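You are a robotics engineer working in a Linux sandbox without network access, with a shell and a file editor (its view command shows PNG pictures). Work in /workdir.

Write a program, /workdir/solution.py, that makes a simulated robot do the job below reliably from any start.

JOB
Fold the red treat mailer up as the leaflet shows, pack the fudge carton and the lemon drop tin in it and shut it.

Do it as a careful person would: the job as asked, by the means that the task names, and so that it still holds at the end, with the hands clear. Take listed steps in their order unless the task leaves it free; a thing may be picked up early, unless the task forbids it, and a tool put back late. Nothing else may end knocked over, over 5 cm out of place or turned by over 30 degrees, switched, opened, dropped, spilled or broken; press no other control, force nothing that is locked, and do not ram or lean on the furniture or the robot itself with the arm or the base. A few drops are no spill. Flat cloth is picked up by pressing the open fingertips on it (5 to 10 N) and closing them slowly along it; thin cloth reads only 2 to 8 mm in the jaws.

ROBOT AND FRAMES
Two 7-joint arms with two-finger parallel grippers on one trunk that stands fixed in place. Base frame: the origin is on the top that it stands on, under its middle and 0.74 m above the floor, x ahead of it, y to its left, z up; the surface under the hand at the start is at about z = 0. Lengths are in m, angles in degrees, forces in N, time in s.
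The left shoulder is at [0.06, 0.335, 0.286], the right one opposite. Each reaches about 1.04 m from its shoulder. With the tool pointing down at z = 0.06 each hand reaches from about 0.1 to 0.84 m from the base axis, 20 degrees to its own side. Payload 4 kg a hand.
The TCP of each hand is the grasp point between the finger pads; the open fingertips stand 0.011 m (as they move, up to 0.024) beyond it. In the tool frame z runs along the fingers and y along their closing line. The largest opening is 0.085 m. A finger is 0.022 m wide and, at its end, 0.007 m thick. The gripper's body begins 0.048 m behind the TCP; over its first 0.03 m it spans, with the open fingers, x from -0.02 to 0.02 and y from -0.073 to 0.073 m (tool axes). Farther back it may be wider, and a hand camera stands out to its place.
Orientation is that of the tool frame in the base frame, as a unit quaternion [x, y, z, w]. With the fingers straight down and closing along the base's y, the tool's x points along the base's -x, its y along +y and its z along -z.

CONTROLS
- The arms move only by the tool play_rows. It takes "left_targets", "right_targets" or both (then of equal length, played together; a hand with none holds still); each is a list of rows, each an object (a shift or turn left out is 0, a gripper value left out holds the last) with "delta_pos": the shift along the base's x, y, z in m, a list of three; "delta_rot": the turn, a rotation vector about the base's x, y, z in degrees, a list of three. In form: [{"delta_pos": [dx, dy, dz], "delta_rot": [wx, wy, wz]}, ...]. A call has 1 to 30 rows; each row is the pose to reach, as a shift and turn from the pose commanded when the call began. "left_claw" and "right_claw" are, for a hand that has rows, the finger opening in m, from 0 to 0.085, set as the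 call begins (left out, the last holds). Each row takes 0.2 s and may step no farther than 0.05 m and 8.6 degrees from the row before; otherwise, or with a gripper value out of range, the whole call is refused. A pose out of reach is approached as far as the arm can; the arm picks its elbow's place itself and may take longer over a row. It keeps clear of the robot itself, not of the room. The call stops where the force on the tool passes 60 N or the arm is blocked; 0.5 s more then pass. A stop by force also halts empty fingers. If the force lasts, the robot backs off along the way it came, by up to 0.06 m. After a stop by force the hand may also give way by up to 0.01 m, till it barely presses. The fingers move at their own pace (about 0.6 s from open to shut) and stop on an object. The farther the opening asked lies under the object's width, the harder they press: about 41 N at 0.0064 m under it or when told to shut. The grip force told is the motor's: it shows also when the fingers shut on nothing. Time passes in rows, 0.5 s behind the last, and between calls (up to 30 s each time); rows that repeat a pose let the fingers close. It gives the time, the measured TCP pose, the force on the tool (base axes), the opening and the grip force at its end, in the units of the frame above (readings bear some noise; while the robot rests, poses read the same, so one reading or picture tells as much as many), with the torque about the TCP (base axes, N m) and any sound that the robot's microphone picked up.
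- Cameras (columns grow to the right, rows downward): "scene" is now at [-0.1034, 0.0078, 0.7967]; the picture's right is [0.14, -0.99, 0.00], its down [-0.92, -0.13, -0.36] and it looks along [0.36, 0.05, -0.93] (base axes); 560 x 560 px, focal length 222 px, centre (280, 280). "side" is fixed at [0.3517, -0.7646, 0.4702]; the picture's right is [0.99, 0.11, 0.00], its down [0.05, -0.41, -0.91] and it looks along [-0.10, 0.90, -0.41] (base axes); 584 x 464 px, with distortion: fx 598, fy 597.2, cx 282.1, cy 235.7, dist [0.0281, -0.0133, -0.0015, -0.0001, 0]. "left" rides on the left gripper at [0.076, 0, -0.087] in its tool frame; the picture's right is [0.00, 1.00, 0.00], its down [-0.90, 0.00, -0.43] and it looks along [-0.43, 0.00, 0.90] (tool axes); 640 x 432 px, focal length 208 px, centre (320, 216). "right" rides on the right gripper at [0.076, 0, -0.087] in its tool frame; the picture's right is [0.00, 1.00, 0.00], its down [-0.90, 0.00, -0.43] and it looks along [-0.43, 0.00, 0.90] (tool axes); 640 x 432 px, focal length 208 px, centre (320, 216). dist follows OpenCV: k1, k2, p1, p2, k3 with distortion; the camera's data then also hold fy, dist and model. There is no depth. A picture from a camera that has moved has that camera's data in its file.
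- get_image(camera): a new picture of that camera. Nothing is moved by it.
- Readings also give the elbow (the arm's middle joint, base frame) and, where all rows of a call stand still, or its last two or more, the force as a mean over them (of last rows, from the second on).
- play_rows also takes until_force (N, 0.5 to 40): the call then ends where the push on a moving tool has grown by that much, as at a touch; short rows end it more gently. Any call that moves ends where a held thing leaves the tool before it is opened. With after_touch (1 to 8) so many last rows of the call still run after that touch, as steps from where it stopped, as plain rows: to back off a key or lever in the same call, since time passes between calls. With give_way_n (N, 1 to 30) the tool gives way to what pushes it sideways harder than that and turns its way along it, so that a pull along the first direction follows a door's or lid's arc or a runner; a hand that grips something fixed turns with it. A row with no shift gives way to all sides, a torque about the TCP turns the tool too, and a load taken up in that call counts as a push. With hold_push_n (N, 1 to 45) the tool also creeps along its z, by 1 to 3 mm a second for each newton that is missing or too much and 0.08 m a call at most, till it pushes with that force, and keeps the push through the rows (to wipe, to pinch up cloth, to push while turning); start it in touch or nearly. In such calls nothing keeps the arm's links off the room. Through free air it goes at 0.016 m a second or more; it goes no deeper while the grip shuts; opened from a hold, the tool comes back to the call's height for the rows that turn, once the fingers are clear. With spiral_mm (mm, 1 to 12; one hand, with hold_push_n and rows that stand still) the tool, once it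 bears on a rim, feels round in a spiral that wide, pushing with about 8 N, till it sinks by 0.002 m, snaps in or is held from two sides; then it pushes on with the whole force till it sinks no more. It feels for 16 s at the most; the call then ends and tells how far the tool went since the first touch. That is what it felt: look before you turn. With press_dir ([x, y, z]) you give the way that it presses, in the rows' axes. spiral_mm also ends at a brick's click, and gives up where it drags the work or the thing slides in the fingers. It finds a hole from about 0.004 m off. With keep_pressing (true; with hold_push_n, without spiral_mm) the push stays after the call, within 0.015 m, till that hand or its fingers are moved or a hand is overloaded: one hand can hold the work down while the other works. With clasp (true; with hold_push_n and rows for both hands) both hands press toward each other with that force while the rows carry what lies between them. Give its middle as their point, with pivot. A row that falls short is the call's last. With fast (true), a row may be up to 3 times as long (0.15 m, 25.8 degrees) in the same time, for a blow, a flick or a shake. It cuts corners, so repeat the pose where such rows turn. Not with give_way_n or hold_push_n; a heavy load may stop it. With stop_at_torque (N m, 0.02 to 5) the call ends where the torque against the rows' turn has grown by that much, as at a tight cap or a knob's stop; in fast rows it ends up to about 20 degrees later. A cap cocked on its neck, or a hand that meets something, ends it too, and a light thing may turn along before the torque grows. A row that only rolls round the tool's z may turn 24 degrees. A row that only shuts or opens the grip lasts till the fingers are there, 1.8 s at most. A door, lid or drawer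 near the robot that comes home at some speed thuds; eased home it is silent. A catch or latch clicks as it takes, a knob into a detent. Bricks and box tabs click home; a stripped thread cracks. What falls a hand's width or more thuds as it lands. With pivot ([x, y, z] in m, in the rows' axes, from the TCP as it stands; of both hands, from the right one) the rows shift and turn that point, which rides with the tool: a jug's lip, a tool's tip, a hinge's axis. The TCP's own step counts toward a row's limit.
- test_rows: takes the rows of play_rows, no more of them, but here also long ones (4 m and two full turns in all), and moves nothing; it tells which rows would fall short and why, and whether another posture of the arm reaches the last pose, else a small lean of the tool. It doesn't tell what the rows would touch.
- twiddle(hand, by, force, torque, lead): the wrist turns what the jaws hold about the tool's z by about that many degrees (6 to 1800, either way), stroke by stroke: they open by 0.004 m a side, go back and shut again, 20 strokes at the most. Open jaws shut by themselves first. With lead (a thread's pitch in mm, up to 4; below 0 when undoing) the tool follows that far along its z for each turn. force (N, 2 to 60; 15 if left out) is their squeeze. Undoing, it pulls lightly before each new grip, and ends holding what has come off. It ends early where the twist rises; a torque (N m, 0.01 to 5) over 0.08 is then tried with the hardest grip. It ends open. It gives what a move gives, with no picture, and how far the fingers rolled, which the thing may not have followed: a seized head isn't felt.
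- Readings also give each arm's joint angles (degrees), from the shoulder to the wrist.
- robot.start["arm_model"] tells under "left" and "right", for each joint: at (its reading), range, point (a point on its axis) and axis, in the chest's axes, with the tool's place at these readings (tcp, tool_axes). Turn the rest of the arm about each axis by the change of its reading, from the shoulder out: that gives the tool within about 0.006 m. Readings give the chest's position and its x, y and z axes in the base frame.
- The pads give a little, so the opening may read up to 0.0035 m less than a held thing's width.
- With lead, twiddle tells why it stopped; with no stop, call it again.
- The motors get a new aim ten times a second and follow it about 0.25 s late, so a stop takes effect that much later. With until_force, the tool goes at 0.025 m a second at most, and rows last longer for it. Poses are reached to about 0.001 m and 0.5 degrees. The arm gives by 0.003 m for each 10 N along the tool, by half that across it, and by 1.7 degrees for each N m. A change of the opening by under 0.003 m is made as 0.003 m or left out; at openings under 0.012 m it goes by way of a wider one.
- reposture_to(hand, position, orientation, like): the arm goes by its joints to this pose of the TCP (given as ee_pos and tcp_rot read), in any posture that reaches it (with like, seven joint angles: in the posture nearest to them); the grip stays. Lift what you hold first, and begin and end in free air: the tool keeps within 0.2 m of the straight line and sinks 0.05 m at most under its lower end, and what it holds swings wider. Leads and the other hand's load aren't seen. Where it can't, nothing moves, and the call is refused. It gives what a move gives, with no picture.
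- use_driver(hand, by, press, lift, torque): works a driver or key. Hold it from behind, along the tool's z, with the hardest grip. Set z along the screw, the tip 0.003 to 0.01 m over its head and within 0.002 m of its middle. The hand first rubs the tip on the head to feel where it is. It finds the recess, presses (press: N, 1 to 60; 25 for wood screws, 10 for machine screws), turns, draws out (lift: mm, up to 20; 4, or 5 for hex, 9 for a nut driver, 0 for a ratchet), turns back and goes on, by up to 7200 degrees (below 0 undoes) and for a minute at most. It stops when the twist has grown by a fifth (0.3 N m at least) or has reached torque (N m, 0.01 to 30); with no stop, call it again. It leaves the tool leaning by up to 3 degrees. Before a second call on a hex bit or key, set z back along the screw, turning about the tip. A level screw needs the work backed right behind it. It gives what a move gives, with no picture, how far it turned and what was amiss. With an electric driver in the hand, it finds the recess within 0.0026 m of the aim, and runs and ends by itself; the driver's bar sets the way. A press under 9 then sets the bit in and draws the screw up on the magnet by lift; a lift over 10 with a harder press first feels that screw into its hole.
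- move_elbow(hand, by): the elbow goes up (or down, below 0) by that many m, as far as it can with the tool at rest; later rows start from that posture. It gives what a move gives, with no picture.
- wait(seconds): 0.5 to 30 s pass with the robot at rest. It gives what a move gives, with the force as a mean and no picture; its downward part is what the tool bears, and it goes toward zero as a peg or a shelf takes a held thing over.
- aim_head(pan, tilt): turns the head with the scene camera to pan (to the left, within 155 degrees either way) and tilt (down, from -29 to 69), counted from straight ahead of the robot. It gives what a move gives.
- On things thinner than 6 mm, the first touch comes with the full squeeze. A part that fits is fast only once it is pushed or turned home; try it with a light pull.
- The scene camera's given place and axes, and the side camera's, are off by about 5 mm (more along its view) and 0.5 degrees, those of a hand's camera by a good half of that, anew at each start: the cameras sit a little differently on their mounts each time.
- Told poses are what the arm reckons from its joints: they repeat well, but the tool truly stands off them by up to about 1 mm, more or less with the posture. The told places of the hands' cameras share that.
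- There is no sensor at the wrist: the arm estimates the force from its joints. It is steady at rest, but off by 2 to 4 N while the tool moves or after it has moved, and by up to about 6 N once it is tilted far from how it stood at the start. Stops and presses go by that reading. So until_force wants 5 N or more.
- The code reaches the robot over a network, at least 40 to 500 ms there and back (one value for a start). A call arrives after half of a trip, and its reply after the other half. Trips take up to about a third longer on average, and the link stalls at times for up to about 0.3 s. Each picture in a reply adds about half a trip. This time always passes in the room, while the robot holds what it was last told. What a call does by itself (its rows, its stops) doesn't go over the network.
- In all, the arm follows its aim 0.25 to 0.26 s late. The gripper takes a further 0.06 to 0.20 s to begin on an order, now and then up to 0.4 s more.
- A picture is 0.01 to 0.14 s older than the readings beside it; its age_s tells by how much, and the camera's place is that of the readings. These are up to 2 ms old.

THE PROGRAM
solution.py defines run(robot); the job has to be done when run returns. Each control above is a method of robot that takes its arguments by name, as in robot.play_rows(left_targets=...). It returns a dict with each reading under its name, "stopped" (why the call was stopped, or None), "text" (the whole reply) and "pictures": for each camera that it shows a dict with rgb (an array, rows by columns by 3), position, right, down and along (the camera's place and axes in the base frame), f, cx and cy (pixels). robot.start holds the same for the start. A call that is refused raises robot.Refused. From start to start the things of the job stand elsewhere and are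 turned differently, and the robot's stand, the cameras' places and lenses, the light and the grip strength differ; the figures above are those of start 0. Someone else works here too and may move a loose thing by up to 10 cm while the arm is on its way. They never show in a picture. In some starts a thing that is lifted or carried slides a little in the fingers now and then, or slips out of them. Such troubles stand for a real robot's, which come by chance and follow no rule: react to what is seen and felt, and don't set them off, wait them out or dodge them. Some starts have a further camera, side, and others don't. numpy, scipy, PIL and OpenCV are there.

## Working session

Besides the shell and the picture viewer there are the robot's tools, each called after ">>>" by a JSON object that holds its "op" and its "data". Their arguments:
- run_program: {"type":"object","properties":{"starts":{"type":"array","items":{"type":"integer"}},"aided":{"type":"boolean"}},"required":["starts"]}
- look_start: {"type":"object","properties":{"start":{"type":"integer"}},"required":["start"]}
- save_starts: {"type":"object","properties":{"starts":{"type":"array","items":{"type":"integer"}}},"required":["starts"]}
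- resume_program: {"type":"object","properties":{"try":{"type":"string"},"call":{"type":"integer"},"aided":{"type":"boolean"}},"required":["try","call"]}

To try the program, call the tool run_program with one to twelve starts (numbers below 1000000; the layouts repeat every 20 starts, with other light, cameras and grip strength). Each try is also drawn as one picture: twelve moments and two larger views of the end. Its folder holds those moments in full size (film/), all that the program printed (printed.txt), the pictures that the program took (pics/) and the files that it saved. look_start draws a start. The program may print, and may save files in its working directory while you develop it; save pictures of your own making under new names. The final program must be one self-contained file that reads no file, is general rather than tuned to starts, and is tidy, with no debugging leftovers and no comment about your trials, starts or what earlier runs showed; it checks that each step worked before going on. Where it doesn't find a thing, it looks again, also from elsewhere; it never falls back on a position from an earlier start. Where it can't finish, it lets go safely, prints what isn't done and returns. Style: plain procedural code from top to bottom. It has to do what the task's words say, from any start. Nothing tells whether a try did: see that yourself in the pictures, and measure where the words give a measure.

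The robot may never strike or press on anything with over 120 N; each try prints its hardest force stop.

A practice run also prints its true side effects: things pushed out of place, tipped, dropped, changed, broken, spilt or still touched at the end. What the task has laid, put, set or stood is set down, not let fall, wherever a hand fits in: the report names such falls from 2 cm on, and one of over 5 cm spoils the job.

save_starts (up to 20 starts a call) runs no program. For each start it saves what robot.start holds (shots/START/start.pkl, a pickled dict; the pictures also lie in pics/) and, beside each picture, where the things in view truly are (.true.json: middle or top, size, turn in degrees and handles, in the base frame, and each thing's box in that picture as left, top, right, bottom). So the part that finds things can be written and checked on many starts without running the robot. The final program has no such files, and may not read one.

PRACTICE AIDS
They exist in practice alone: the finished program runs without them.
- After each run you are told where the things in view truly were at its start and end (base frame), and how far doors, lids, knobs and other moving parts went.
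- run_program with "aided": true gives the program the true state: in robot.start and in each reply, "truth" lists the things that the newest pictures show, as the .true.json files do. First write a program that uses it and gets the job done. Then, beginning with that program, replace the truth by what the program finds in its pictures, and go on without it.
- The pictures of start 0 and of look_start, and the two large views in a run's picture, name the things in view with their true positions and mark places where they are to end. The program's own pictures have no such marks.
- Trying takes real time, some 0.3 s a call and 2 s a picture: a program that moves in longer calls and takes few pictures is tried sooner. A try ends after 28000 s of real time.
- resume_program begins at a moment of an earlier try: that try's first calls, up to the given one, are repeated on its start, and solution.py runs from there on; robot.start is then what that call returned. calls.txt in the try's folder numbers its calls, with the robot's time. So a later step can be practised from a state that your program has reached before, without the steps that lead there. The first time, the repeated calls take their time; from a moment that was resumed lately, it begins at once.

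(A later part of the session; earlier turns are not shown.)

```bash
cd /workdir; for s in 1 4; do echo "=== $s"; cut -c1-200 runs/062_start$s/notes.txt; done
```

```text
=== 1
  25 #9 survey [0.7 0.9 0.9 1.  1. ]
  25 #10 item carton [ 205. -310.   72.] 62.9 [ 8. -5.  6.]
  25 #11 item tin [ 387.5 -337.5    0. ] 64.0 [ 4.5  0.5 -0. ]
  25 #11 side -1 [0. 0. 0.] 88.4 100.0
  25 #12 item carton [ 205. -310.   72.] 62.9 [ 8. -5.  6.]
  25 #13 item tin [ 387.5 -337.5    0. ] 64.3 [ 4.5  0.5 -0. ]
  25 #14 item carton [ 205. -310.   72.] 62.7 [ 8. -5.  6.]
  32 #16 below carton 75.0 [50.] [-2.  0. -3.] [ 0.3  0.5 -1.2]
  36 #18 picked 42.0 33
     > #20 stopped in row 4 (right hand): the force on the tool changed by as much as was a 
  42 #20 lowered R d[0. 0. 0.] z27.7 F[-1  1  1]
  44 #23 item carton [ 470.  -362.5    0. ] 66.4 [ 6.  -2.5 -1. ]
  44 #24 item tin [ 390.  -337.5    0. ] 61.1 [ 7.   0.5 -0. ]
  44 #27 @flat  | off -1.2 -0.7 -0.3 tilt 0 
  50 #31 @caged  | off 0.0 0.0 0.0 tilt 0 
  50 #31 cage 21 {'left': (-137, -53, 90, (9, 9)), 'right': (137, 53, 90, (18, 1))} [238.5  -8.6 -53.2]
  59 #33 shoved L d[-0.1  0.4  0.2] z76.4 F[-1 -1  0] R d[-0.  -1.1 -0.4] z74.8 F[ 2  1 -1]
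  60 #37 @flat  | off 16.8 16.8 -33.8 tilt 0 
  66 #41 @caged  | off 0.0 0.0 0.0 tilt 0 
  66 #41 cage 21 {'left': (-82, 202, 0, (9, 9)), 'right': (137, -53, 90, (9, 9))} [ 285. -105.    0.]
  75 #43 shoved L d[-0.4 -0.  -0.5] z75.7 F[ 0  1 -1] R d[-0.1 -0.6  0.3] z76.5 F[ 1  0 -1]
  76 #47 @flat  | off 6.0 4.0 -2.0 tilt 0 
  87 #53 @before front  | off 0.0 0.0 0.0 tilt 0 
  97 #58 lift R d[0. 0. 0.] z52.3 F[  0 -12   1] -1.0
 104 #62 lift R d[0. 0. 0.] z46.9 F[ 0 -3 -2] 6.1
 121 #65 swung right [-1.8 -4.2  8.3]
 124 #69 @front wall  | off 0.0 0.0 0.0 tilt 0 fw=88 lfe=-13 rfe=-13
     > #70 stopped in row 3 (left hand): the held thing left the tool; the commanded pose i 
 140 #77 lift L d[0. 0. 0.] z48.9 F[ 0 13  1] -1.9
 147 #81 lift L d[0. 0. 0.] z43.2 F[ 2  6 -2] 4.5
 150 #82 swung left [-1.3  4.6  0.8]
 152 #87 @tuck  | off -0.0 1.0 0.0 tilt 0 fw=87 tf=54
 163 #91 gripped 2.9
 166 #92 drawn [-0.9  5.4  2.6] [-3.3 -1.3 28. ]
     > #95 stopped in row 3 (right hand): the held thing left the tool; the commanded pose  
 176 #99 @let go  | off -2.2 4.9 -2.0 tilt 0 bw=28 fw=85 lfe=-13 rfe=-13 tf=41
 199 #104 swung [0.7 5.9 4.7]
 201 #108 @back wall  | off -0.7 -9.0 2.0 tilt 0 bw=80 fw=85 rfe=-13 tf=50
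     > #109 stopped in row 3 (right hand): the held thing left the tool; the commanded pose  
 214 #115 @walls up  | off -1.7 -9.1 2.0 tilt 0 bw=80 fw=85 lfe=-13 rfe=-13 tf=50
 225 #119 slid 
 226 #120 slid 
 232 #124 @before ears  | off 0.0 0.0 0.0 tilt 0 bw=74 fw=90 lfe=-13 rfe=-13 tf=50
 244 #127 ear R d[0.2 0.1 0. ] z45.0 F[-2  2  2]
 255 #130 ear R d[-0.1  0.3 -0.3] z52.0 F[-2  1 -1]
 256 #134 @ears  | off 0.0 0.0 0.0 tilt 0 bw=71 fw=90 lbe=82 lfe=92 rfe=-13
 273 #142 slid 
 273 #145 @before ears  | off 0.0 0.0 0.0 tilt 0 bw=71 fw=89 lbe=82 lfe=92 rfe=-13 tf=50
 284 #148 ear L d[-0.   0.6  0.2] z45.2 F[-1  2  1]
 294 #151 ear L d[-0.  -0.  -0.3] z52.0 F[0 1 0]
 296 #155 @ears  | off 1.0 0.0 0.0 tilt 0 bw=71 fw=89 lbe=82 lfe=92 rbe=82 rfe=92
 301 #161 @before sides  | off 1.0 0.0 0.0 tilt 0 bw=72 fw=88 lbe=82 lfe=92 rbe=82 rfe=92
 308 #164 lid gripped 2.9 R d[ 0.4 -0.3 -0. ] z144.7 F[-1  2  2]
 309 #165 borne R d[-0.3 -0.3  3.3] z145.4 F[-1  2 11]
 317 #169 caught 
 322 #171 borne R d[-0.7 -0.2  3.1] z147.1 F[-3  3 10]
 328 #172 curled L d[-0.4 -0.   0.3] z48.6 F[-1 -3  1]
 331 #176 @curled free  | off -1.0 -0.0 0.0 tilt 0 bw=87 lbe=82 lfe=92 lid=5 rbe=84 rfe=89 riw=31 row=50 rwt=56 tf=50
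 339 #179 lid gripped 2.9 L d[-0.4  0.2  0. ] z147.0 F[0 2 1]
 344 #183 slid 
 346 #184 borne L d[0.3 0.1 3.6] z145.7 F[-1  2  8]
 354 #188 caught 
 359 #190 borne L d[-0.3  0.   3. ] z147.0 F[-2  0  7]
 365 #191 curled R d[0.2 0.4 0.9] z49.2 F[-1  1  2]
 368 #195 @curled free  | off -2.0 -0.0 0.0 tilt 0 lbe=85 lfe=88 lid=3 liw=27 low=51 lwt=56 rbe=85 riw=31 rwt=56 tf=50
 372 #197 upright R d[-0.3 -0.9 -0.1] z72.8 F[-1  2  1]
 384 #205 half 29.3 R d[-0.5 -0.1  1. ] z61.8 F[-2  1  2]
 385 #206 low 29.3 R d[ 0.3 -0.4  1.1] z42.9 F[ 0 -1  3]
 386 #207 loose 27.1 R d[-0.3  0.2 -0. ] z42.2 F[-1  1  0]
 387 #208 loose 12.0 R d[ 0.4 -2.8  1. ] z43.4 F[-1 -7  3]
 388 #209 loose 12.4 R d[-0.6  0.3 -0.4] z42.1 F[-1  0  0]
 391 #211 down 9.2 R d[-0.7 -1.   7.6] z42.1 F[-6 -4 16] 0
 394 #213 released 0
 398 #216 pressed R d[-0.2  1.5 10.9] z86.0 F[-6 -1 23] 1
 398 #220 @seated  | off -1.0 -0.0 1.0 tilt 0 lbe=89 lfe=89 lid=3 liw=85 low=90 lwt=94 rbe=85 riw=30 rwt=56 tf=50
 408 #226 slid 
 414 #228 upright L d[-0.1  0.2 -0.1] z72.8 F[-1  5  0]
 425 #236 half 30.4 L d[-0.3  0.1  0.5] z61.3 F[-2  2  2]
 427 #237 low 30.0 L d[ 0.3 -0.2  1.1] z42.9 F[0 1 3]
 428 #238 loose 22.3 L d[-0.3  0.2  0.1] z42.3 F[-1  2  0]
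 430 #239 loose 19.2 L d[-0.1 -0.5  0.3] z42.7 F[-1  0  1]
     > #240 stopped in row 1 (left hand): the held thing left the tool; the commanded pose i 
 432 #241 loose 12.7 L d[-0.1  0.3 -0.1] z42.4 F[-1 -1 -1]
 435 #243 down 9.2 L d[0.  0.4 7.9] z42.4 F[-5  3 16] 2
 438 #245 released 2
 442 #248 pressed L d[ 0.5 -1.1 11.8] z86.3 F[-7  1 25] 2
 443 #252 @seated  | off 0.0 -1.0 0.0 tilt 0 lbe=90 lfe=90 liw=86 low=90 lwt=94 rbe=89 rfe=89 riw=85 row=90 rwt=94
 447 #258 @sides done  | off 0.0 -1.0 0.0 tilt 0 lbe=89 lfe=89 liw=86 low=90 lwt=93 rbe=89 rfe=89 riw=85 row=90 rwt=94 tf=50
 458 #261 lid gripped 2.9 L d[-0.3  0.   0.2] z147.3 F[0 0 0]
 463 #263 slid 
 465 #264 borne L d[-0.2  0.1 -0.1] z137.1 F[1 2 1]
 465 #267 @hung  | off 1.3 -17.0 0.0 tilt 24 lbe=89 lfe=89 liw=86 low=90 lwt=93 rbe=89 riw=85 row=90 rwt=94 tf=50
 465 #272 GIVEUP the carton is not to be seen | off 1.3 -17.0 0.0 tilt 24 bw=90 fw=89 lfe=89 liw=86 low=90 lwt=93 riw=85 row=90 rwt=94 tf=50
=== 4
  14 #9 survey [0.9 0.8 1.  1.  1. ]
  14 #10 item carton [385.  162.5  72. ] 44.5 [ 4.   1.5 -6. ]
  14 #11 item tin [247.5  97.5   0. ] 68.9 [-1.5  0.5  0. ]
  14 #11 side 1 [0. 0. 0.] 95.6 100.0
  14 #12 item carton [385.  162.5  72. ] 43.8 [ 4.   1.5 -6. ]
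  14 #13 item tin [247.5  97.5   0. ] 69.4 [-1.5  0.5  0. ]
  14 #14 item carton [382.5 160.   72. ] 44.3 [ 1.5 -1.  -6. ]
  20 #16 below carton 63.9 [59.5] [1.5 1.5 3. ] [2.  2.4 0.4]
  24 #18 picked 42.0 0
     > #20 stopped in row 4 (left hand): the force on the tool changed by as much as was as 
  29 #20 lowered L d[0. 0. 0.] z25.6 F[-2  0  1]
  31 #23 item carton [442.5 322.5   0. ] 41.5 [-0.5  2.5  0. ]
  31 #24 item tin [247.5  95.    0. ] 67.1 [-1.5 -2.   0. ]
  31 #25 item tin [247.5  95.    0. ] 67.5 [-1.5 -2.   0. ]
  35 #27 below tin 84.0 [100.] [1.  0.5 0. ] [ 1.1 -0.5  0. ]
  38 #29 picked 50.4 0
     > #31 stopped in row 4 (left hand): the force on the tool changed by as much as was as 
  42 #31 lowered L d[0. 0. 0.] z24.3 F[0 0 1]
  45 #36 item carton [440.  327.5 162. ] 46.8 [ -3.    7.5 -18. ]
  45 #39 item tin [335. 325.   0.] 66.1 [ 0.  5. -0.]
  45 #42 @flat  | off -0.2 1.3 0.1 tilt 0 
  50 #46 @caged  | off 0.0 0.0 0.0 tilt 0 
  50 #46 cage 25 {'left': (137, 53, -90, (9, 9)), 'right': (-137, -53, -90, (18, 1))} [282.5 -90.4   0. ]
  59 #48 shoved L d[-0.1  0.6 -0.3] z75.9 F[ 0  0 -1] R d[-0.9 -0.2 -0.1] z75.1 F[ 0  1 -1]
  60 #52 @flat  | off -39.5 -24.6 8.0 tilt 0 
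  65 #56 @caged  | off 0.0 0.0 0.0 tilt 0 
  65 #56 cage 5 {'left': (-82, 202, 0, (9, 9)), 'right': (137, -53, 0, (9, 9))} [ 285. -105.    0.]
  69 #57 shoved L d[0.2 1.1 0.2] z76.4 F[ 0  1 -1] R d[-0.4 -0.2  0.6] z76.8 F[-1 -1  0]
  70 #61 @flat  | off 0.0 -5.0 2.0 tilt 0 
  80 #67 @before front  | off 0.0 0.0 0.0 tilt 0 
  88 #72 lift R d[0. 0. 0.] z52.8 F[-1 -1  0] 1.9
  94 #75 lift R d[0. 0. 0.] z52.1 F[  1 -10   0] 0.5
 101 #79 lift R d[0. 0. 0.] z47.8 F[-2 -4 -3] 7.5
 118 #82 swung right [-0.8 -6.4  6.9]
 120 #86 @front wall  | off -0.0 -1.0 0.0 tilt 0 fw=88 lfe=-13 rfe=-13
 134 #93 lift L d[0. 0. 0.] z49.1 F[-1 12 -1] -0.5
 140 #97 lift L d[0. 0. 0.] z43.3 F[-4  8 -2] 6.1
 143 #98 swung left [-3.2  5.6 -1. ]
 146 #103 @tuck  | off -1.0 -1.0 0.0 tilt 0 fw=87 tf=53
 155 #107 gripped 3.2
 159 #108 drawn [-3.3  2.8 -2.8] [-1.5 -2.  26.3]
 168 #115 @let go  | off -4.8 6.2 -3.0 tilt 0 bw=33 fw=87 lfe=-13 rfe=-13 tf=39
 192 #121 swung [-4.   6.6  4.4]
 194 #125 @back wall  | off -4.0 1.1 -2.0 tilt 0 bw=84 fw=87 rfe=-13 tf=47
     > #126 stopped in row 3 (right hand): the held thing left the tool; the commanded pose  
 206 #132 @walls up  | off -4.0 1.1 -2.0 tilt 0 bw=83 fw=87 lfe=-13 rfe=-13 tf=47
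 216 #136 slid 
 218 #137 slid 
 222 #141 @before ears  | off -1.0 -0.0 0.0 tilt 0 bw=77 fw=90 lfe=-13 rfe=-13 tf=47
 234 #144 ear R d[-3.9 -7.4  0.3] z45.3 F[-10 -18   4]
 244 #147 ear R d[-0.1 -0.1 -0.6] z51.7 F[-2 -2  1]
 246 #151 @ears  | off 13.0 0.0 0.0 tilt 1 bw=82 fw=90 lbe=7 lfe=86 low=-2 rfe=-13
 261 #159 slid 
 261 #162 @before ears  | off 13.0 0.0 0.0 tilt 1 bw=82 fw=90 lbe=7 lfe=86 rfe=-13 tf=36
 272 #165 ear L d[ 1.3 15.5  2.3] z47.3 F[-11  34  10]
 282 #168 ear L d[ 0.1 -0.5 -0.2] z52.1 F[-3  1 -1]
 283 #172 @ears  | off 14.0 0.0 0.0 tilt 1 fw=89 lbe=6 lfe=86 rbe=3 rfe=94
 287 #178 @before sides  | off 14.0 0.0 0.0 tilt 0 fw=88 lbe=6 lfe=86 rbe=3 rfe=94
 293 #181 lid gripped 2.9 R d[-0.1 -0.2  0.1] z144.8 F[-1 -1  1]
 294 #182 borne R d[ 0.1 -0.1  3.2] z145.3 F[-2 -1  9]
 301 #186 caught 
 306 #188 borne R d[0.2 0.2 2.1] z146.1 F[-1 -2  5]
 312 #189 curled L d[-0.2  0.1  0. ] z48.3 F[0 0 1]
 315 #193 @curled free  | off 0.0 0.0 0.0 tilt 0 bw=88 lbe=7 lfe=85 lid=3 rbe=3 rfe=94 rwt=21 tf=36
 322 #196 lid gripped 2.9 L d[-0.6  0.5 -0.4] z146.6 F[-2  2  0]
 327 #200 slid 
 329 #201 borne L d[0.7 0.  3.2] z145.3 F[-3  2  8]
 336 #205 caught 
 341 #207 borne L d[-0.4 -0.2  2.1] z146.1 F[-5  3  3]
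 347 #208 curled R d[-0.5  0.1  0. ] z48.3 F[ 0  0 -2]
 350 #212 @curled free  | off -1.0 1.0 0.0 tilt 0 bw=89 lbe=7 lfe=85 lid=2 lwt=22 rbe=5 rfe=94 tf=36
 354 #214 upright R d[-0.1  0.1 -0.1] z72.8 F[-1 -1  1]
 364 #222 half 30.4 R d[-0.  -0.1 -0. ] z60.8 F[-1 -1  0]
 366 #223 low 30.4 R d[-0.5  0.1 -0.2] z41.6 F[ 1  0 -1]
 367 #224 loose 24.4 R d[-0.3  0.   0.4] z42.6 F[ 1  0 -2]
 368 #225 loose 18.4 R d[-0.4 -0.1 -0. ] z42.4 F[ 0  0 -2]
 370 #226 loose 12.4 R d[-0.5  0.3 -0.5] z42.0 F[ 0  1 -2]
 372 #228 down 3.2 R d[-1.6  0.1  4.8] z39.3 F[-4 -2  8] 0
 375 #230 released 0
 380 #237 GIVEUP the right hand finds nothing to press on | off 0.0 0.0 1.0 tilt 0 bw=89 fw=93 lbe=7 lfe=83 lid=2 lwt=22 rbe=5 tf=36
```

```bash
cd /workdir && for s in 14 16 7; do echo "=== $s"; cut -c1-200 runs/062_start$s/notes.txt | sed -n '/before front/,$p'; done
```

```text
=== 14
  76 #43 @before front  | off 0.0 0.0 0.0 tilt 0 
  86 #48 lift R d[0. 0. 0.] z52.4 F[  1 -11   0] -1.6
  93 #52 lift R d[0. 0. 0.] z47.0 F[-1 -5  0] 6.0
 110 #55 swung right [-0.9 -6.   6.8]
 113 #60 @front wall  | off 1.0 0.0 0.0 tilt 0 fw=88 lfe=-13 rfe=-13
 129 #67 lift L d[0. 0. 0.] z49.3 F[ 2 11  1] -1.0
 136 #71 lift L d[0. 0. 0.] z44.6 F[2 4 0] 6.6
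 139 #72 swung left [ 2.3  0.8 -0.9]
 142 #77 @tuck  | off -1.0 -0.0 0.0 tilt 0 fw=88 rfe=-13 tf=54
 152 #81 gripped 2.7
 156 #82 drawn [1.8 2.  1.9] [-4.  -0.3 27.7]
 167 #89 @let go  | off -2.3 8.9 -2.0 tilt 0 bw=29 fw=87 rfe=-13 tf=45
 191 #95 swung [ 4.4 -0.9  3.3]
 193 #99 @back wall  | off 0.7 -20.0 6.0 tilt 0 bw=75 fw=87 lid=-3 rfe=-13 tf=53
     > #100 stopped in row 2 (right hand): the held thing left the tool; the commanded pose  
 206 #106 @walls up  | off -0.3 -19.0 6.0 tilt 0 bw=75 fw=87 lfe=-13 lid=-3 rfe=-13 tf=53
 216 #110 slid 
 218 #111 slid 
 223 #115 @before ears  | off 0.0 0.0 0.0 tilt 1 bw=70 fw=89 lfe=-13 lid=-3 rfe=-13 tf=53
 236 #118 ear R d[-0.2 -0.6  0.4] z45.4 F[0 1 0]
 246 #121 ear R d[-0.4 -0.2 -0.4] z51.9 F[-2 -1 -1]
 248 #125 @ears  | off 0.0 0.0 0.0 tilt 0 bw=67 fw=89 lbe=81 lfe=91 rfe=-13
 265 #133 slid 
 265 #136 @before ears  | off 1.0 0.0 0.0 tilt 1 bw=67 fw=89 lbe=81 lfe=91 lid=-3 rfe=-13
 277 #140 ear L d[-0.  -2.5 -0.2] z44.8 F[ 4 -4 -1]
 288 #144 ear L d[-0.  -0.7 -0.2] z52.1 F[0 0 0]
 291 #148 @ears  | off 1.0 0.0 0.0 tilt 1 bw=68 fw=89 lbe=81 lfe=91 rbe=83 rfe=93
 296 #154 @before sides  | off 1.0 0.0 0.0 tilt 0 bw=68 fw=88 lbe=81 lfe=91 rbe=83 rfe=93
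 303 #157 lid gripped 0.0 R d[ 0.1 -0.2 -0. ] z144.7 F[-2  1  0]
 304 #158 borne R d[-0.1 -0.2 -0.4] z141.7 F[1 0 1]
 312 #162 caught 
 317 #164 borne R d[-0.5  0.5 -0.1] z143.9 F[-1  2  0]
 323 #165 curled L d[-0.1 -0.  -0.6] z47.7 F[ 2 -4  0]
 326 #169 @curled free  | off 42.0 -54.0 9.0 tilt 0 bw=69 fw=88 lbe=81 lid=-4 rbe=83 rfe=93 tf=53
 334 #172 lid gripped 11.5 L d[2.9 0.7 0.9] z147.9 F[ 5 -2  1]
 339 #176 slid 
 341 #177 borne L d[ 2.1 -0.8  1.9] z144.0 F[ 5 -3  3]
 349 #181 caught 
 354 #183 borne L d[-0.3  0.   3.3] z147.3 F[-1 -1  9]
 360 #184 curled R d[-0.2  0.1 -0.1] z48.2 F[-1  2  0]
 363 #188 @curled free  | off 26.0 -31.0 1.0 tilt 8 bw=62 lbe=76 lfe=91 lid=37 rbe=83 rfe=92 tf=3
 368 #190 upright R d[-0.4 -0.2  0.1] z73.0 F[-2  2  0]
 379 #198 half 30.5 R d[ 0.2 -0.2  0.2] z61.0 F[0 1 0]
 380 #199 low 30.5 R d[-0.  -0.5  0.1] z41.9 F[0 0 0]
 382 #200 loose 24.5 R d[-0.6 -0.1 -0.4] z41.8 F[-1  2  0]
 383 #201 loose 18.5 R d[ 0.1 -0.5 -0.2] z42.2 F[-1  3 -1]
 385 #202 loose 15.5 R d[-0.1 -0.6 -0.4] z42.1 F[ 1  1 -2]
 388 #204 down 9.5 R d[2.  2.5 9. ] z43.5 F[ 1  3 15] 0
 390 #206 released 0
 396 #213 GIVEUP the right hand finds nothing to press on | off 24.0 -32.0 0.0 tilt 8 bw=62 fw=87 lbe=58 lfe=91 lid=38 rbe=83 tf=3
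=== 16
  77 #52 @before front  | off 0.0 0.0 0.0 tilt 0 
  86 #57 lift R d[0. 0. 0.] z52.1 F[  1 -10   1] 1.2
  92 #61 lift R d[0. 0. 0.] z46.7 F[ 0 -5 -1] 7.4
 108 #64 swung right [ 0.4 -4.3  9.3]
 111 #69 @front wall  | off 0.9 2.0 1.0 tilt 0 fw=87 lfe=-12 rfe=-12
 125 #76 lift L d[0. 0. 0.] z49.0 F[ 2 11 -1] -3.8
 132 #80 lift L d[0. 0. 0.] z44.4 F[ 1  4 -2] 2.8
 134 #81 swung left [-0.1  4.9 -0.5]
 137 #86 @tuck  | off -0.1 2.0 1.0 tilt 0 fw=87 tf=55
 147 #90 gripped 3.2
 150 #91 drawn [1.7 1.4 1.8] [-3.5 -0.6 27.7]
 160 #98 @let go  | off -1.3 9.0 0.0 tilt 0 bw=30 fw=87 rfe=-12 tf=44
 183 #104 swung [2.7 3.8 3.7]
 185 #108 @back wall  | off 1.6 -17.0 6.0 tilt 0 bw=78 fw=87 lid=-4 rfe=-12 tf=53
     > #109 stopped in row 3 (right hand): the held thing left the tool; the commanded pose  
 197 #115 @walls up  | off 0.6 -17.0 6.0 tilt 0 bw=77 fw=87 lfe=-12 lid=-4 rfe=-12 tf=53
 206 #119 slid 
 208 #120 slid 
 213 #124 @before ears  | off 0.0 0.0 0.0 tilt 0 bw=72 fw=90 lfe=-12 lid=-4 rfe=-12 tf=53
 225 #127 ear R d[-0.2 -0.6 -0.1] z44.9 F[ 1 -1  0]
 235 #130 ear R d[-0.3 -0.1  0. ] z52.3 F[-1  0  1]
 236 #134 @ears  | off 0.0 0.0 0.0 tilt 0 bw=69 fw=90 lbe=82 lfe=91 rfe=-12
 251 #142 slid 
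 251 #145 @before ears  | off 1.0 0.0 0.0 tilt 0 bw=69 fw=90 lbe=82 lfe=91 lid=-4 rfe=-12
 261 #148 ear L d[ 0.2 -0.2  0.2] z45.2 F[1 1 0]
 271 #151 ear L d[-0.  -0.5  0.1] z52.4 F[-1  0 -1]
 273 #155 @ears  | off 0.0 0.0 0.0 tilt 0 bw=70 fw=90 lbe=82 lfe=91 rbe=82 rfe=92
 276 #161 @before sides  | off 0.0 0.0 0.0 tilt 0 fw=87 lbe=82 lfe=91 rbe=82 rfe=92
 282 #164 lid gripped 4.3 R d[ 1.7 -0.   1.7] z146.4 F[ 2 -1  4]
 283 #165 borne R d[ 0.4 -0.3  3.7] z145.8 F[ 2 -2 10]
 290 #169 caught 
 295 #171 borne R d[0.1 0.7 4.8] z148.8 F[-2 -1 13]
 301 #172 curled L d[-0.3  0.2 -0.1] z48.2 F[0 0 2]
 303 #176 @curled free  | off 18.0 -23.0 1.0 tilt 2 bw=63 lbe=82 lfe=91 lid=31 rbe=82 rfe=92 tf=53
 310 #179 lid gripped 3.2 L d[0.1 1.8 0.6] z147.6 F[-1  4  0]
 316 #183 slid 
 317 #184 borne L d[-0.4 -0.3  1.6] z143.7 F[ 0 -3  3]
 325 #188 caught 
 330 #190 borne L d[-1.2  0.1  3.3] z147.3 F[-2  1 11]
 336 #191 curled R d[-0.5 -0.2 -0.5] z47.8 F[0 2 1]
 338 #195 @curled free  | off 11.0 -20.0 0.0 tilt 0 bw=66 lbe=82 lfe=91 lid=26 rbe=81 rfe=92 tf=2
 342 #197 upright R d[-0.4  0.   0.1] z73.0 F[0 2 2]
 351 #205 half 30.4 R d[-0.  -0.5  0.4] z61.2 F[-1  1  1]
 353 #206 low 30.4 R d[-0.3 -0.6 -0.6] z41.2 F[0 0 2]
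 354 #207 loose 24.4 R d[-0.5  0.5  0.2] z42.4 F[0 0 1]
 355 #208 loose 18.3 R d[-0.8  0.2 -0.4] z42.0 F[-1  1  2]
 356 #209 loose 12.5 R d[-0.7  0.1 -0.4] z42.1 F[0 0 0]
 359 #211 down 3.6 R d[0.2 4.9 7.8] z42.3 F[-1  6 14] 0
 361 #213 released 0
 366 #220 GIVEUP the right hand finds nothing to press on | off 10.0 -21.0 0.0 tilt 0 bw=70 fw=87 lbe=81 lfe=91 lid=22 rbe=81 tf=3
=== 7
  73 #57 @before front  | off 0.0 0.0 0.0 tilt 0 
  82 #62 lift R d[0. 0. 0.] z51.9 F[ -2 -11   1] -0.6
  88 #66 lift R d[0. 0. 0.] z47.0 F[ 0 -5 -2] 6.5
 105 #69 swung right [ 1.6 -7.5  7.1]
 108 #74 @front wall  | off 1.0 0.0 0.0 tilt 0 fw=87 lfe=-13 rfe=-13
 122 #81 lift L d[0. 0. 0.] z49.2 F[ 3 11  2] -1.6
 128 #85 lift L d[0. 0. 0.] z43.4 F[-1  8 -1] 3.9
 131 #86 swung left [ 1.7  6.6 -0.1]
 134 #91 @tuck  | off 0.0 0.0 0.0 tilt 0 fw=87 tf=54
 143 #95 gripped 2.9
 146 #96 drawn [0.8 2.4 2.3] [-2.2 -3.5 28.2]
 156 #103 @let go  | off -1.5 14.0 -2.0 tilt 2 bw=27 fw=87 lfe=-13 rfe=-13 tf=45
 178 #109 swung [1.5 5.8 4.3]
 180 #113 @back wall  | off 1.6 -17.0 6.0 tilt 0 bw=77 fw=87 lid=-12 rfe=-13 tf=54
     > #114 stopped in row 2 (right hand): the held thing left the tool; the commanded pose  
 192 #120 @walls up  | off -1.4 -16.1 6.0 tilt 0 bw=76 fw=87 lfe=-13 lid=-12 rfe=-13 tf=54
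 202 #124 slid 
 204 #125 slid 
 208 #129 @before ears  | off 2.0 2.0 0.0 tilt 0 bw=72 fw=89 lfe=-13 lid=-12 rfe=-13 tf=54
 221 #133 ear R d[-0.7  2.8 -0.7] z44.3 F[ 0 -1  1]
 231 #137 ear R d[-0.6 -0.6  0.3] z52.6 F[0 1 1]
 233 #141 @ears  | off 1.0 1.0 0.0 tilt 0 bw=70 fw=90 lbe=82 lfe=92 rfe=-13
 247 #149 slid 
 247 #152 @before ears  | off 1.0 1.0 0.0 tilt 0 bw=70 fw=89 lbe=82 lfe=92 lid=-12 rfe=-13
 258 #155 ear L d[-0.1  0.5 -0.1] z44.9 F[2 1 0]
 268 #158 ear L d[-0.1 -0.1 -0.2] z52.1 F[0 0 0]
 270 #162 @ears  | off 1.0 1.0 0.0 tilt 0 bw=70 fw=90 lbe=82 lfe=92 rbe=82 rfe=92
 273 #168 @before sides  | off 1.0 1.0 0.0 tilt 0 bw=70 fw=88 lbe=82 lfe=92 rbe=82 rfe=92
 279 #171 lid gripped 0.0 R d[-0.1 -0.8  0.1] z144.8 F[0 0 1]
 280 #172 borne R d[-0.3 -0.6  0.2] z142.3 F[ 0 -2  2]
 287 #176 caught 
 292 #178 borne R d[-0.  -0.6  0.4] z144.4 F[0 0 3]
 298 #179 curled L d[-0.3 -0.3 -0.1] z48.2 F[1 1 2]
 300 #183 @curled free  | off 35.0 -34.0 8.0 tilt 0 bw=68 fw=88 lbe=82 lid=-14 rbe=82 rfe=91 tf=54
 308 #186 lid gripped 0.0 L d[-0.5  0.5 -0.4] z146.6 F[2 1 0]
 313 #190 slid 
 314 #191 borne L d[-0.1  0.3 -0.1] z142.0 F[ 2  4 -2]
 322 #195 caught 
 327 #197 borne L d[-0.3  0.2 -0.9] z143.1 F[2 3 1]
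 332 #198 curled R d[-0.2 -0.4  0.4] z48.7 F[-2  3  0]
 335 #202 @curled free  | off -25.0 -31.0 9.0 tilt 0 bw=68 lbe=82 lfe=92 lid=-14 rbe=82 rfe=91 tf=53
 339 #204 upright R d[-0.6 -0.4  0.8] z73.7 F[ 0 -3  0]
 349 #212 half 30.4 R d[-0.1 -0.7  0.3] z61.1 F[ 0 -1  0]
 350 #213 low 30.4 R d[-0.1 -0.8 -0.4] z41.4 F[-2  2 -1]
 352 #214 loose 24.5 R d[-0.2 -0.3  0.4] z42.6 F[-1  3  0]
 353 #215 loose 18.4 R d[-0.3 -0.5 -0.1] z42.3 F[-2  2  0]
 354 #216 loose 12.4 R d[-0.5 -1.1  0.1] z42.6 F[-1  2  0]
 357 #218 down 3.2 R d[ 0.2 -0.7  7.5] z42.0 F[-3 -1 14] 0
 359 #220 released 0
 364 #227 GIVEUP the right hand finds nothing to press on | off 0.0 -44.0 1.0 tilt 0 bw=71 fw=87 lbe=62 lfe=92 lid=-14 rbe=82 tf=53
```

```bash
cd /workdir && for s in 2 10 18; do echo "=== $s"; cut -c1-200 runs/062_start$s/notes.txt; done
```

```text
=== 2
  14 #9 survey [0.9 0.9 0.9 1.  1. ]
  14 #10 item carton [100.  207.5  18. ] 63.7 [ 2.  -0.5  2. ]
  14 #11 item tin [202.5 137.5   0. ] 65.2 [ 1.5 -3.5 -0. ]
  14 #11 side 1 [0. 0. 0.] 98.8 100.0
  14 #12 item carton [100.  207.5  18. ] 63.7 [ 2.  -0.5  2. ]
  14 #13 item tin [202.5 137.5   0. ] 64.9 [ 1.5 -3.5 -0. ]
  14 #14 item carton [100.  207.5  18. ] 63.7 [ 2.  -0.5  2. ]
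  23 #16 below carton 58.8 [42.9] [-0.5 -0.5  2. ] [-0.1 -0.9 -0.7]
  30 #19 picked 0.0 42
  32 #21 item carton [172.5 405.   18. ] 48.7 [ 74.5 197.    2. ]
  36 #26 GIVEUP the left hand does not get to its place | off 0.5 -0.1 0.5 tilt 0 
=== 10
  15 #9 survey [0.9 1.  0.9 1.  1. ]
  15 #10 item carton [ 382.5 -127.5   90. ] 60.1 [-1.5  2.5 -1. ]
  15 #11 item tin [ 132.5 -112.5    0. ] 60.1 [0.5 2.5 0. ]
  15 #11 side -1 [0. 0. 0.] 100.0 86.7
  15 #12 item carton [ 382.5 -127.5   90. ] 60.3 [-1.5  2.5 -1. ]
  15 #13 item tin [ 132.5 -112.5    0. ] 60.2 [0.5 2.5 0. ]
  15 #14 item carton [ 382.5 -127.5   90. ] 60.4 [-1.5  2.5 -1. ]
  22 #16 below carton 68.1 [33.3] [-3.5  5.  -5. ] [-3.2  2.  -5.5]
  22 #17 item carton [ 327.5 -100.   108. ] 53.0 [1.5 5.  4. ]
  25 #19 below carton 54.7 [78.9] [1.5 0.  4. ] [ 0.4  1.1 -0.2]
  28 #21 picked 42.0 0
     > #23 stopped in row 4 (right hand): the force on the tool changed by as much as was a 
  34 #23 lowered R d[0. 0. 0.] z25.1 F[0 0 3]
  36 #26 item carton [ 435.  -317.5    0. ] 49.1 [-4.   2.5  0. ]
  36 #27 item tin [ 132.5 -112.5    0. ] 59.5 [0.5 2.5 0. ]
  36 #28 item tin [ 132.5 -112.5    0. ] 59.5 [0.5 2.5 0. ]
  41 #30 below tin 69.6 [100.] [3.  2.5 0. ] [ 1.2  1.  -0. ]
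  45 #32 picked 50.4 6
     > #34 stopped in row 4 (right hand): the force on the tool changed by as much as was a 
  50 #34 lowered R d[0. 0. 0.] z24.9 F[1 1 1]
  52 #37 item carton [ 732.5 -472.5  153. ] 51.5 [ 293.5 -152.5  -27. ]
  52 #38 item tin [ 330.  -312.5    0. ] 57.2 [-4.   7.5  0. ]
  52 #39 item carton [ 732.5 -472.5  153. ] 53.0 [ 293.5 -152.5  -27. ]
     > #40 stopped in row 13 (right hand): the arm was blocked (hand on something outside); 
  58 #42 GIVEUP a hand was stopped on its way: stopped in row 13 (right hand): the arm was blocked (hand on something outside); the commanded pose is now the measured one | off 0.5 0.7 0.0 tilt 0 
=== 18
  14 #9 survey [0.9 1.  1.  0.9 0.9]
  14 #9 side 1 [30. 60.  0.] 9.2 100.0
  14 #10 item carton [ 250.  -132.5   36. ] 71.6 [2.  2.5 4. ]
  14 #11 item tin [225.  217.5   0. ] 59.8 [ 0.   0.5 -0. ]
  18 #13 item carton [ 247.5 -135.    27. ] 71.5 [-0.5  0.  -5. ]
  23 #15 below carton 75.6 [73.7] [-0.5  2.5  4. ] [-1.3  0.9  0.7]
  27 #17 picked 42.0 0
     > #19 stopped in row 4 (left hand): the force on the tool changed by as much as was as 
  33 #19 lowered L d[0. 0. 0.] z25.7 F[-1  2  3]
  35 #22 item carton [442.5 362.5   0. ] 73.9 [2.5 0.5 0. ]
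  35 #23 item tin [225.  217.5   0. ] 61.7 [ 0.   0.5 -0. ]
  35 #24 item tin [225.  217.5   0. ] 61.9 [ 0.   0.5 -0. ]
  39 #26 below tin 72.1 [100.] [-2.5  0.5 -0. ] [-1.7  0.5 -0. ]
  42 #28 picked 50.0 12
     > #30 stopped in row 4 (left hand): the force on the tool changed by as much as was as 
  46 #30 lowered L d[0. 0. 0.] z25.9 F[0 0 2]
  49 #33 item carton [445.  362.5   0. ] 60.4 [5.  0.5 0. ]
  49 #34 item tin [337.5 360.    0. ] 63.9 [ 1.5 -1.  -0. ]
  49 #37 @flat  | off -0.2 -0.3 -0.3 tilt 0 
  55 #41 @caged  | off 0.0 0.0 0.0 tilt 0 
  55 #41 cage 34 {'left': (137, -53, -180, (18, 1)), 'right': (-137, 53, -90, (9, 9))} [310.    5.4  29.8]
  66 #43 shoved L d[0.1 0.1 0.1] z76.5 F[-3  2  1] R d[-0.6 -0.9  0.3] z76.5 F[-1  0 -1]
  67 #47 @flat  | off -0.4 -4.8 2.2 tilt 0 
  71 #51 @caged  | off 0.0 0.0 0.0 tilt 0 
  71 #51 cage 10 {'left': (137, 53, -90, (9, 9)), 'right': (-137, -53, 0, (9, 9))} [315. -45.   0.]
  77 #52 shoved L d[ 0.8 -0.5  0.4] z76.6 F[0 2 0] R d[-0.4 -1.2  0.5] z76.7 F[-3  1 -2]
  78 #56 @flat  | off 1.0 5.0 -2.0 tilt 0 
  89 #62 @before front  | off 0.0 0.0 0.0 tilt 0 
  98 #67 lift R d[0. 0. 0.] z52.3 F[ -1 -14   2] -0.7
 104 #71 lift R d[0. 0. 0.] z46.0 F[-1 -3 -2] 5.5
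 121 #74 swung right [-3.9 -7.5  7.4]
 125 #79 @front wall  | off 1.0 0.0 0.0 tilt 0 fw=87 lfe=-13 rfe=-13
 139 #86 lift L d[0. 0. 0.] z49.6 F[ 0 12  0] -1.0
 146 #90 lift L d[0. 0. 0.] z44.3 F[-2  6  1] 5.5
 149 #91 swung left [-0.9  4.9  0.7]
 151 #96 @tuck  | off 0.0 0.0 0.0 tilt 0 fw=87 tf=53
 161 #101 gripped 2.7
 164 #102 drawn [-1.4  2.2  0.3] [-3.5 -4.1 26.4]
     > #105 stopped in row 3 (right hand): the held thing left the tool; the commanded pose  
 173 #109 @let go  | off -1.7 19.0 -2.0 tilt 26 bw=26 fw=84 rfe=-13 tf=42
 197 #116 swung [-8.4 16.2 22.8]
 199 #120 @back wall  | off 6.2 -5.8 4.0 tilt 9 bw=12 fw=84 lid=19 rfe=-13 riw=4 row=-2 rwt=-3 tf=59
     > #121 stopped in row 3 (right hand): the held thing left the tool; the commanded pose  
     > #122 stopped in row 12 (right hand): the arm was blocked (upper arm on something outs 
 204 #124 GIVEUP a hand was stopped on its way: stopped in row 12 (right hand): the arm was blocked (upper arm on something outside); the commanded pose is now the measured one | off -0.0 1.0 4.0 tilt
```

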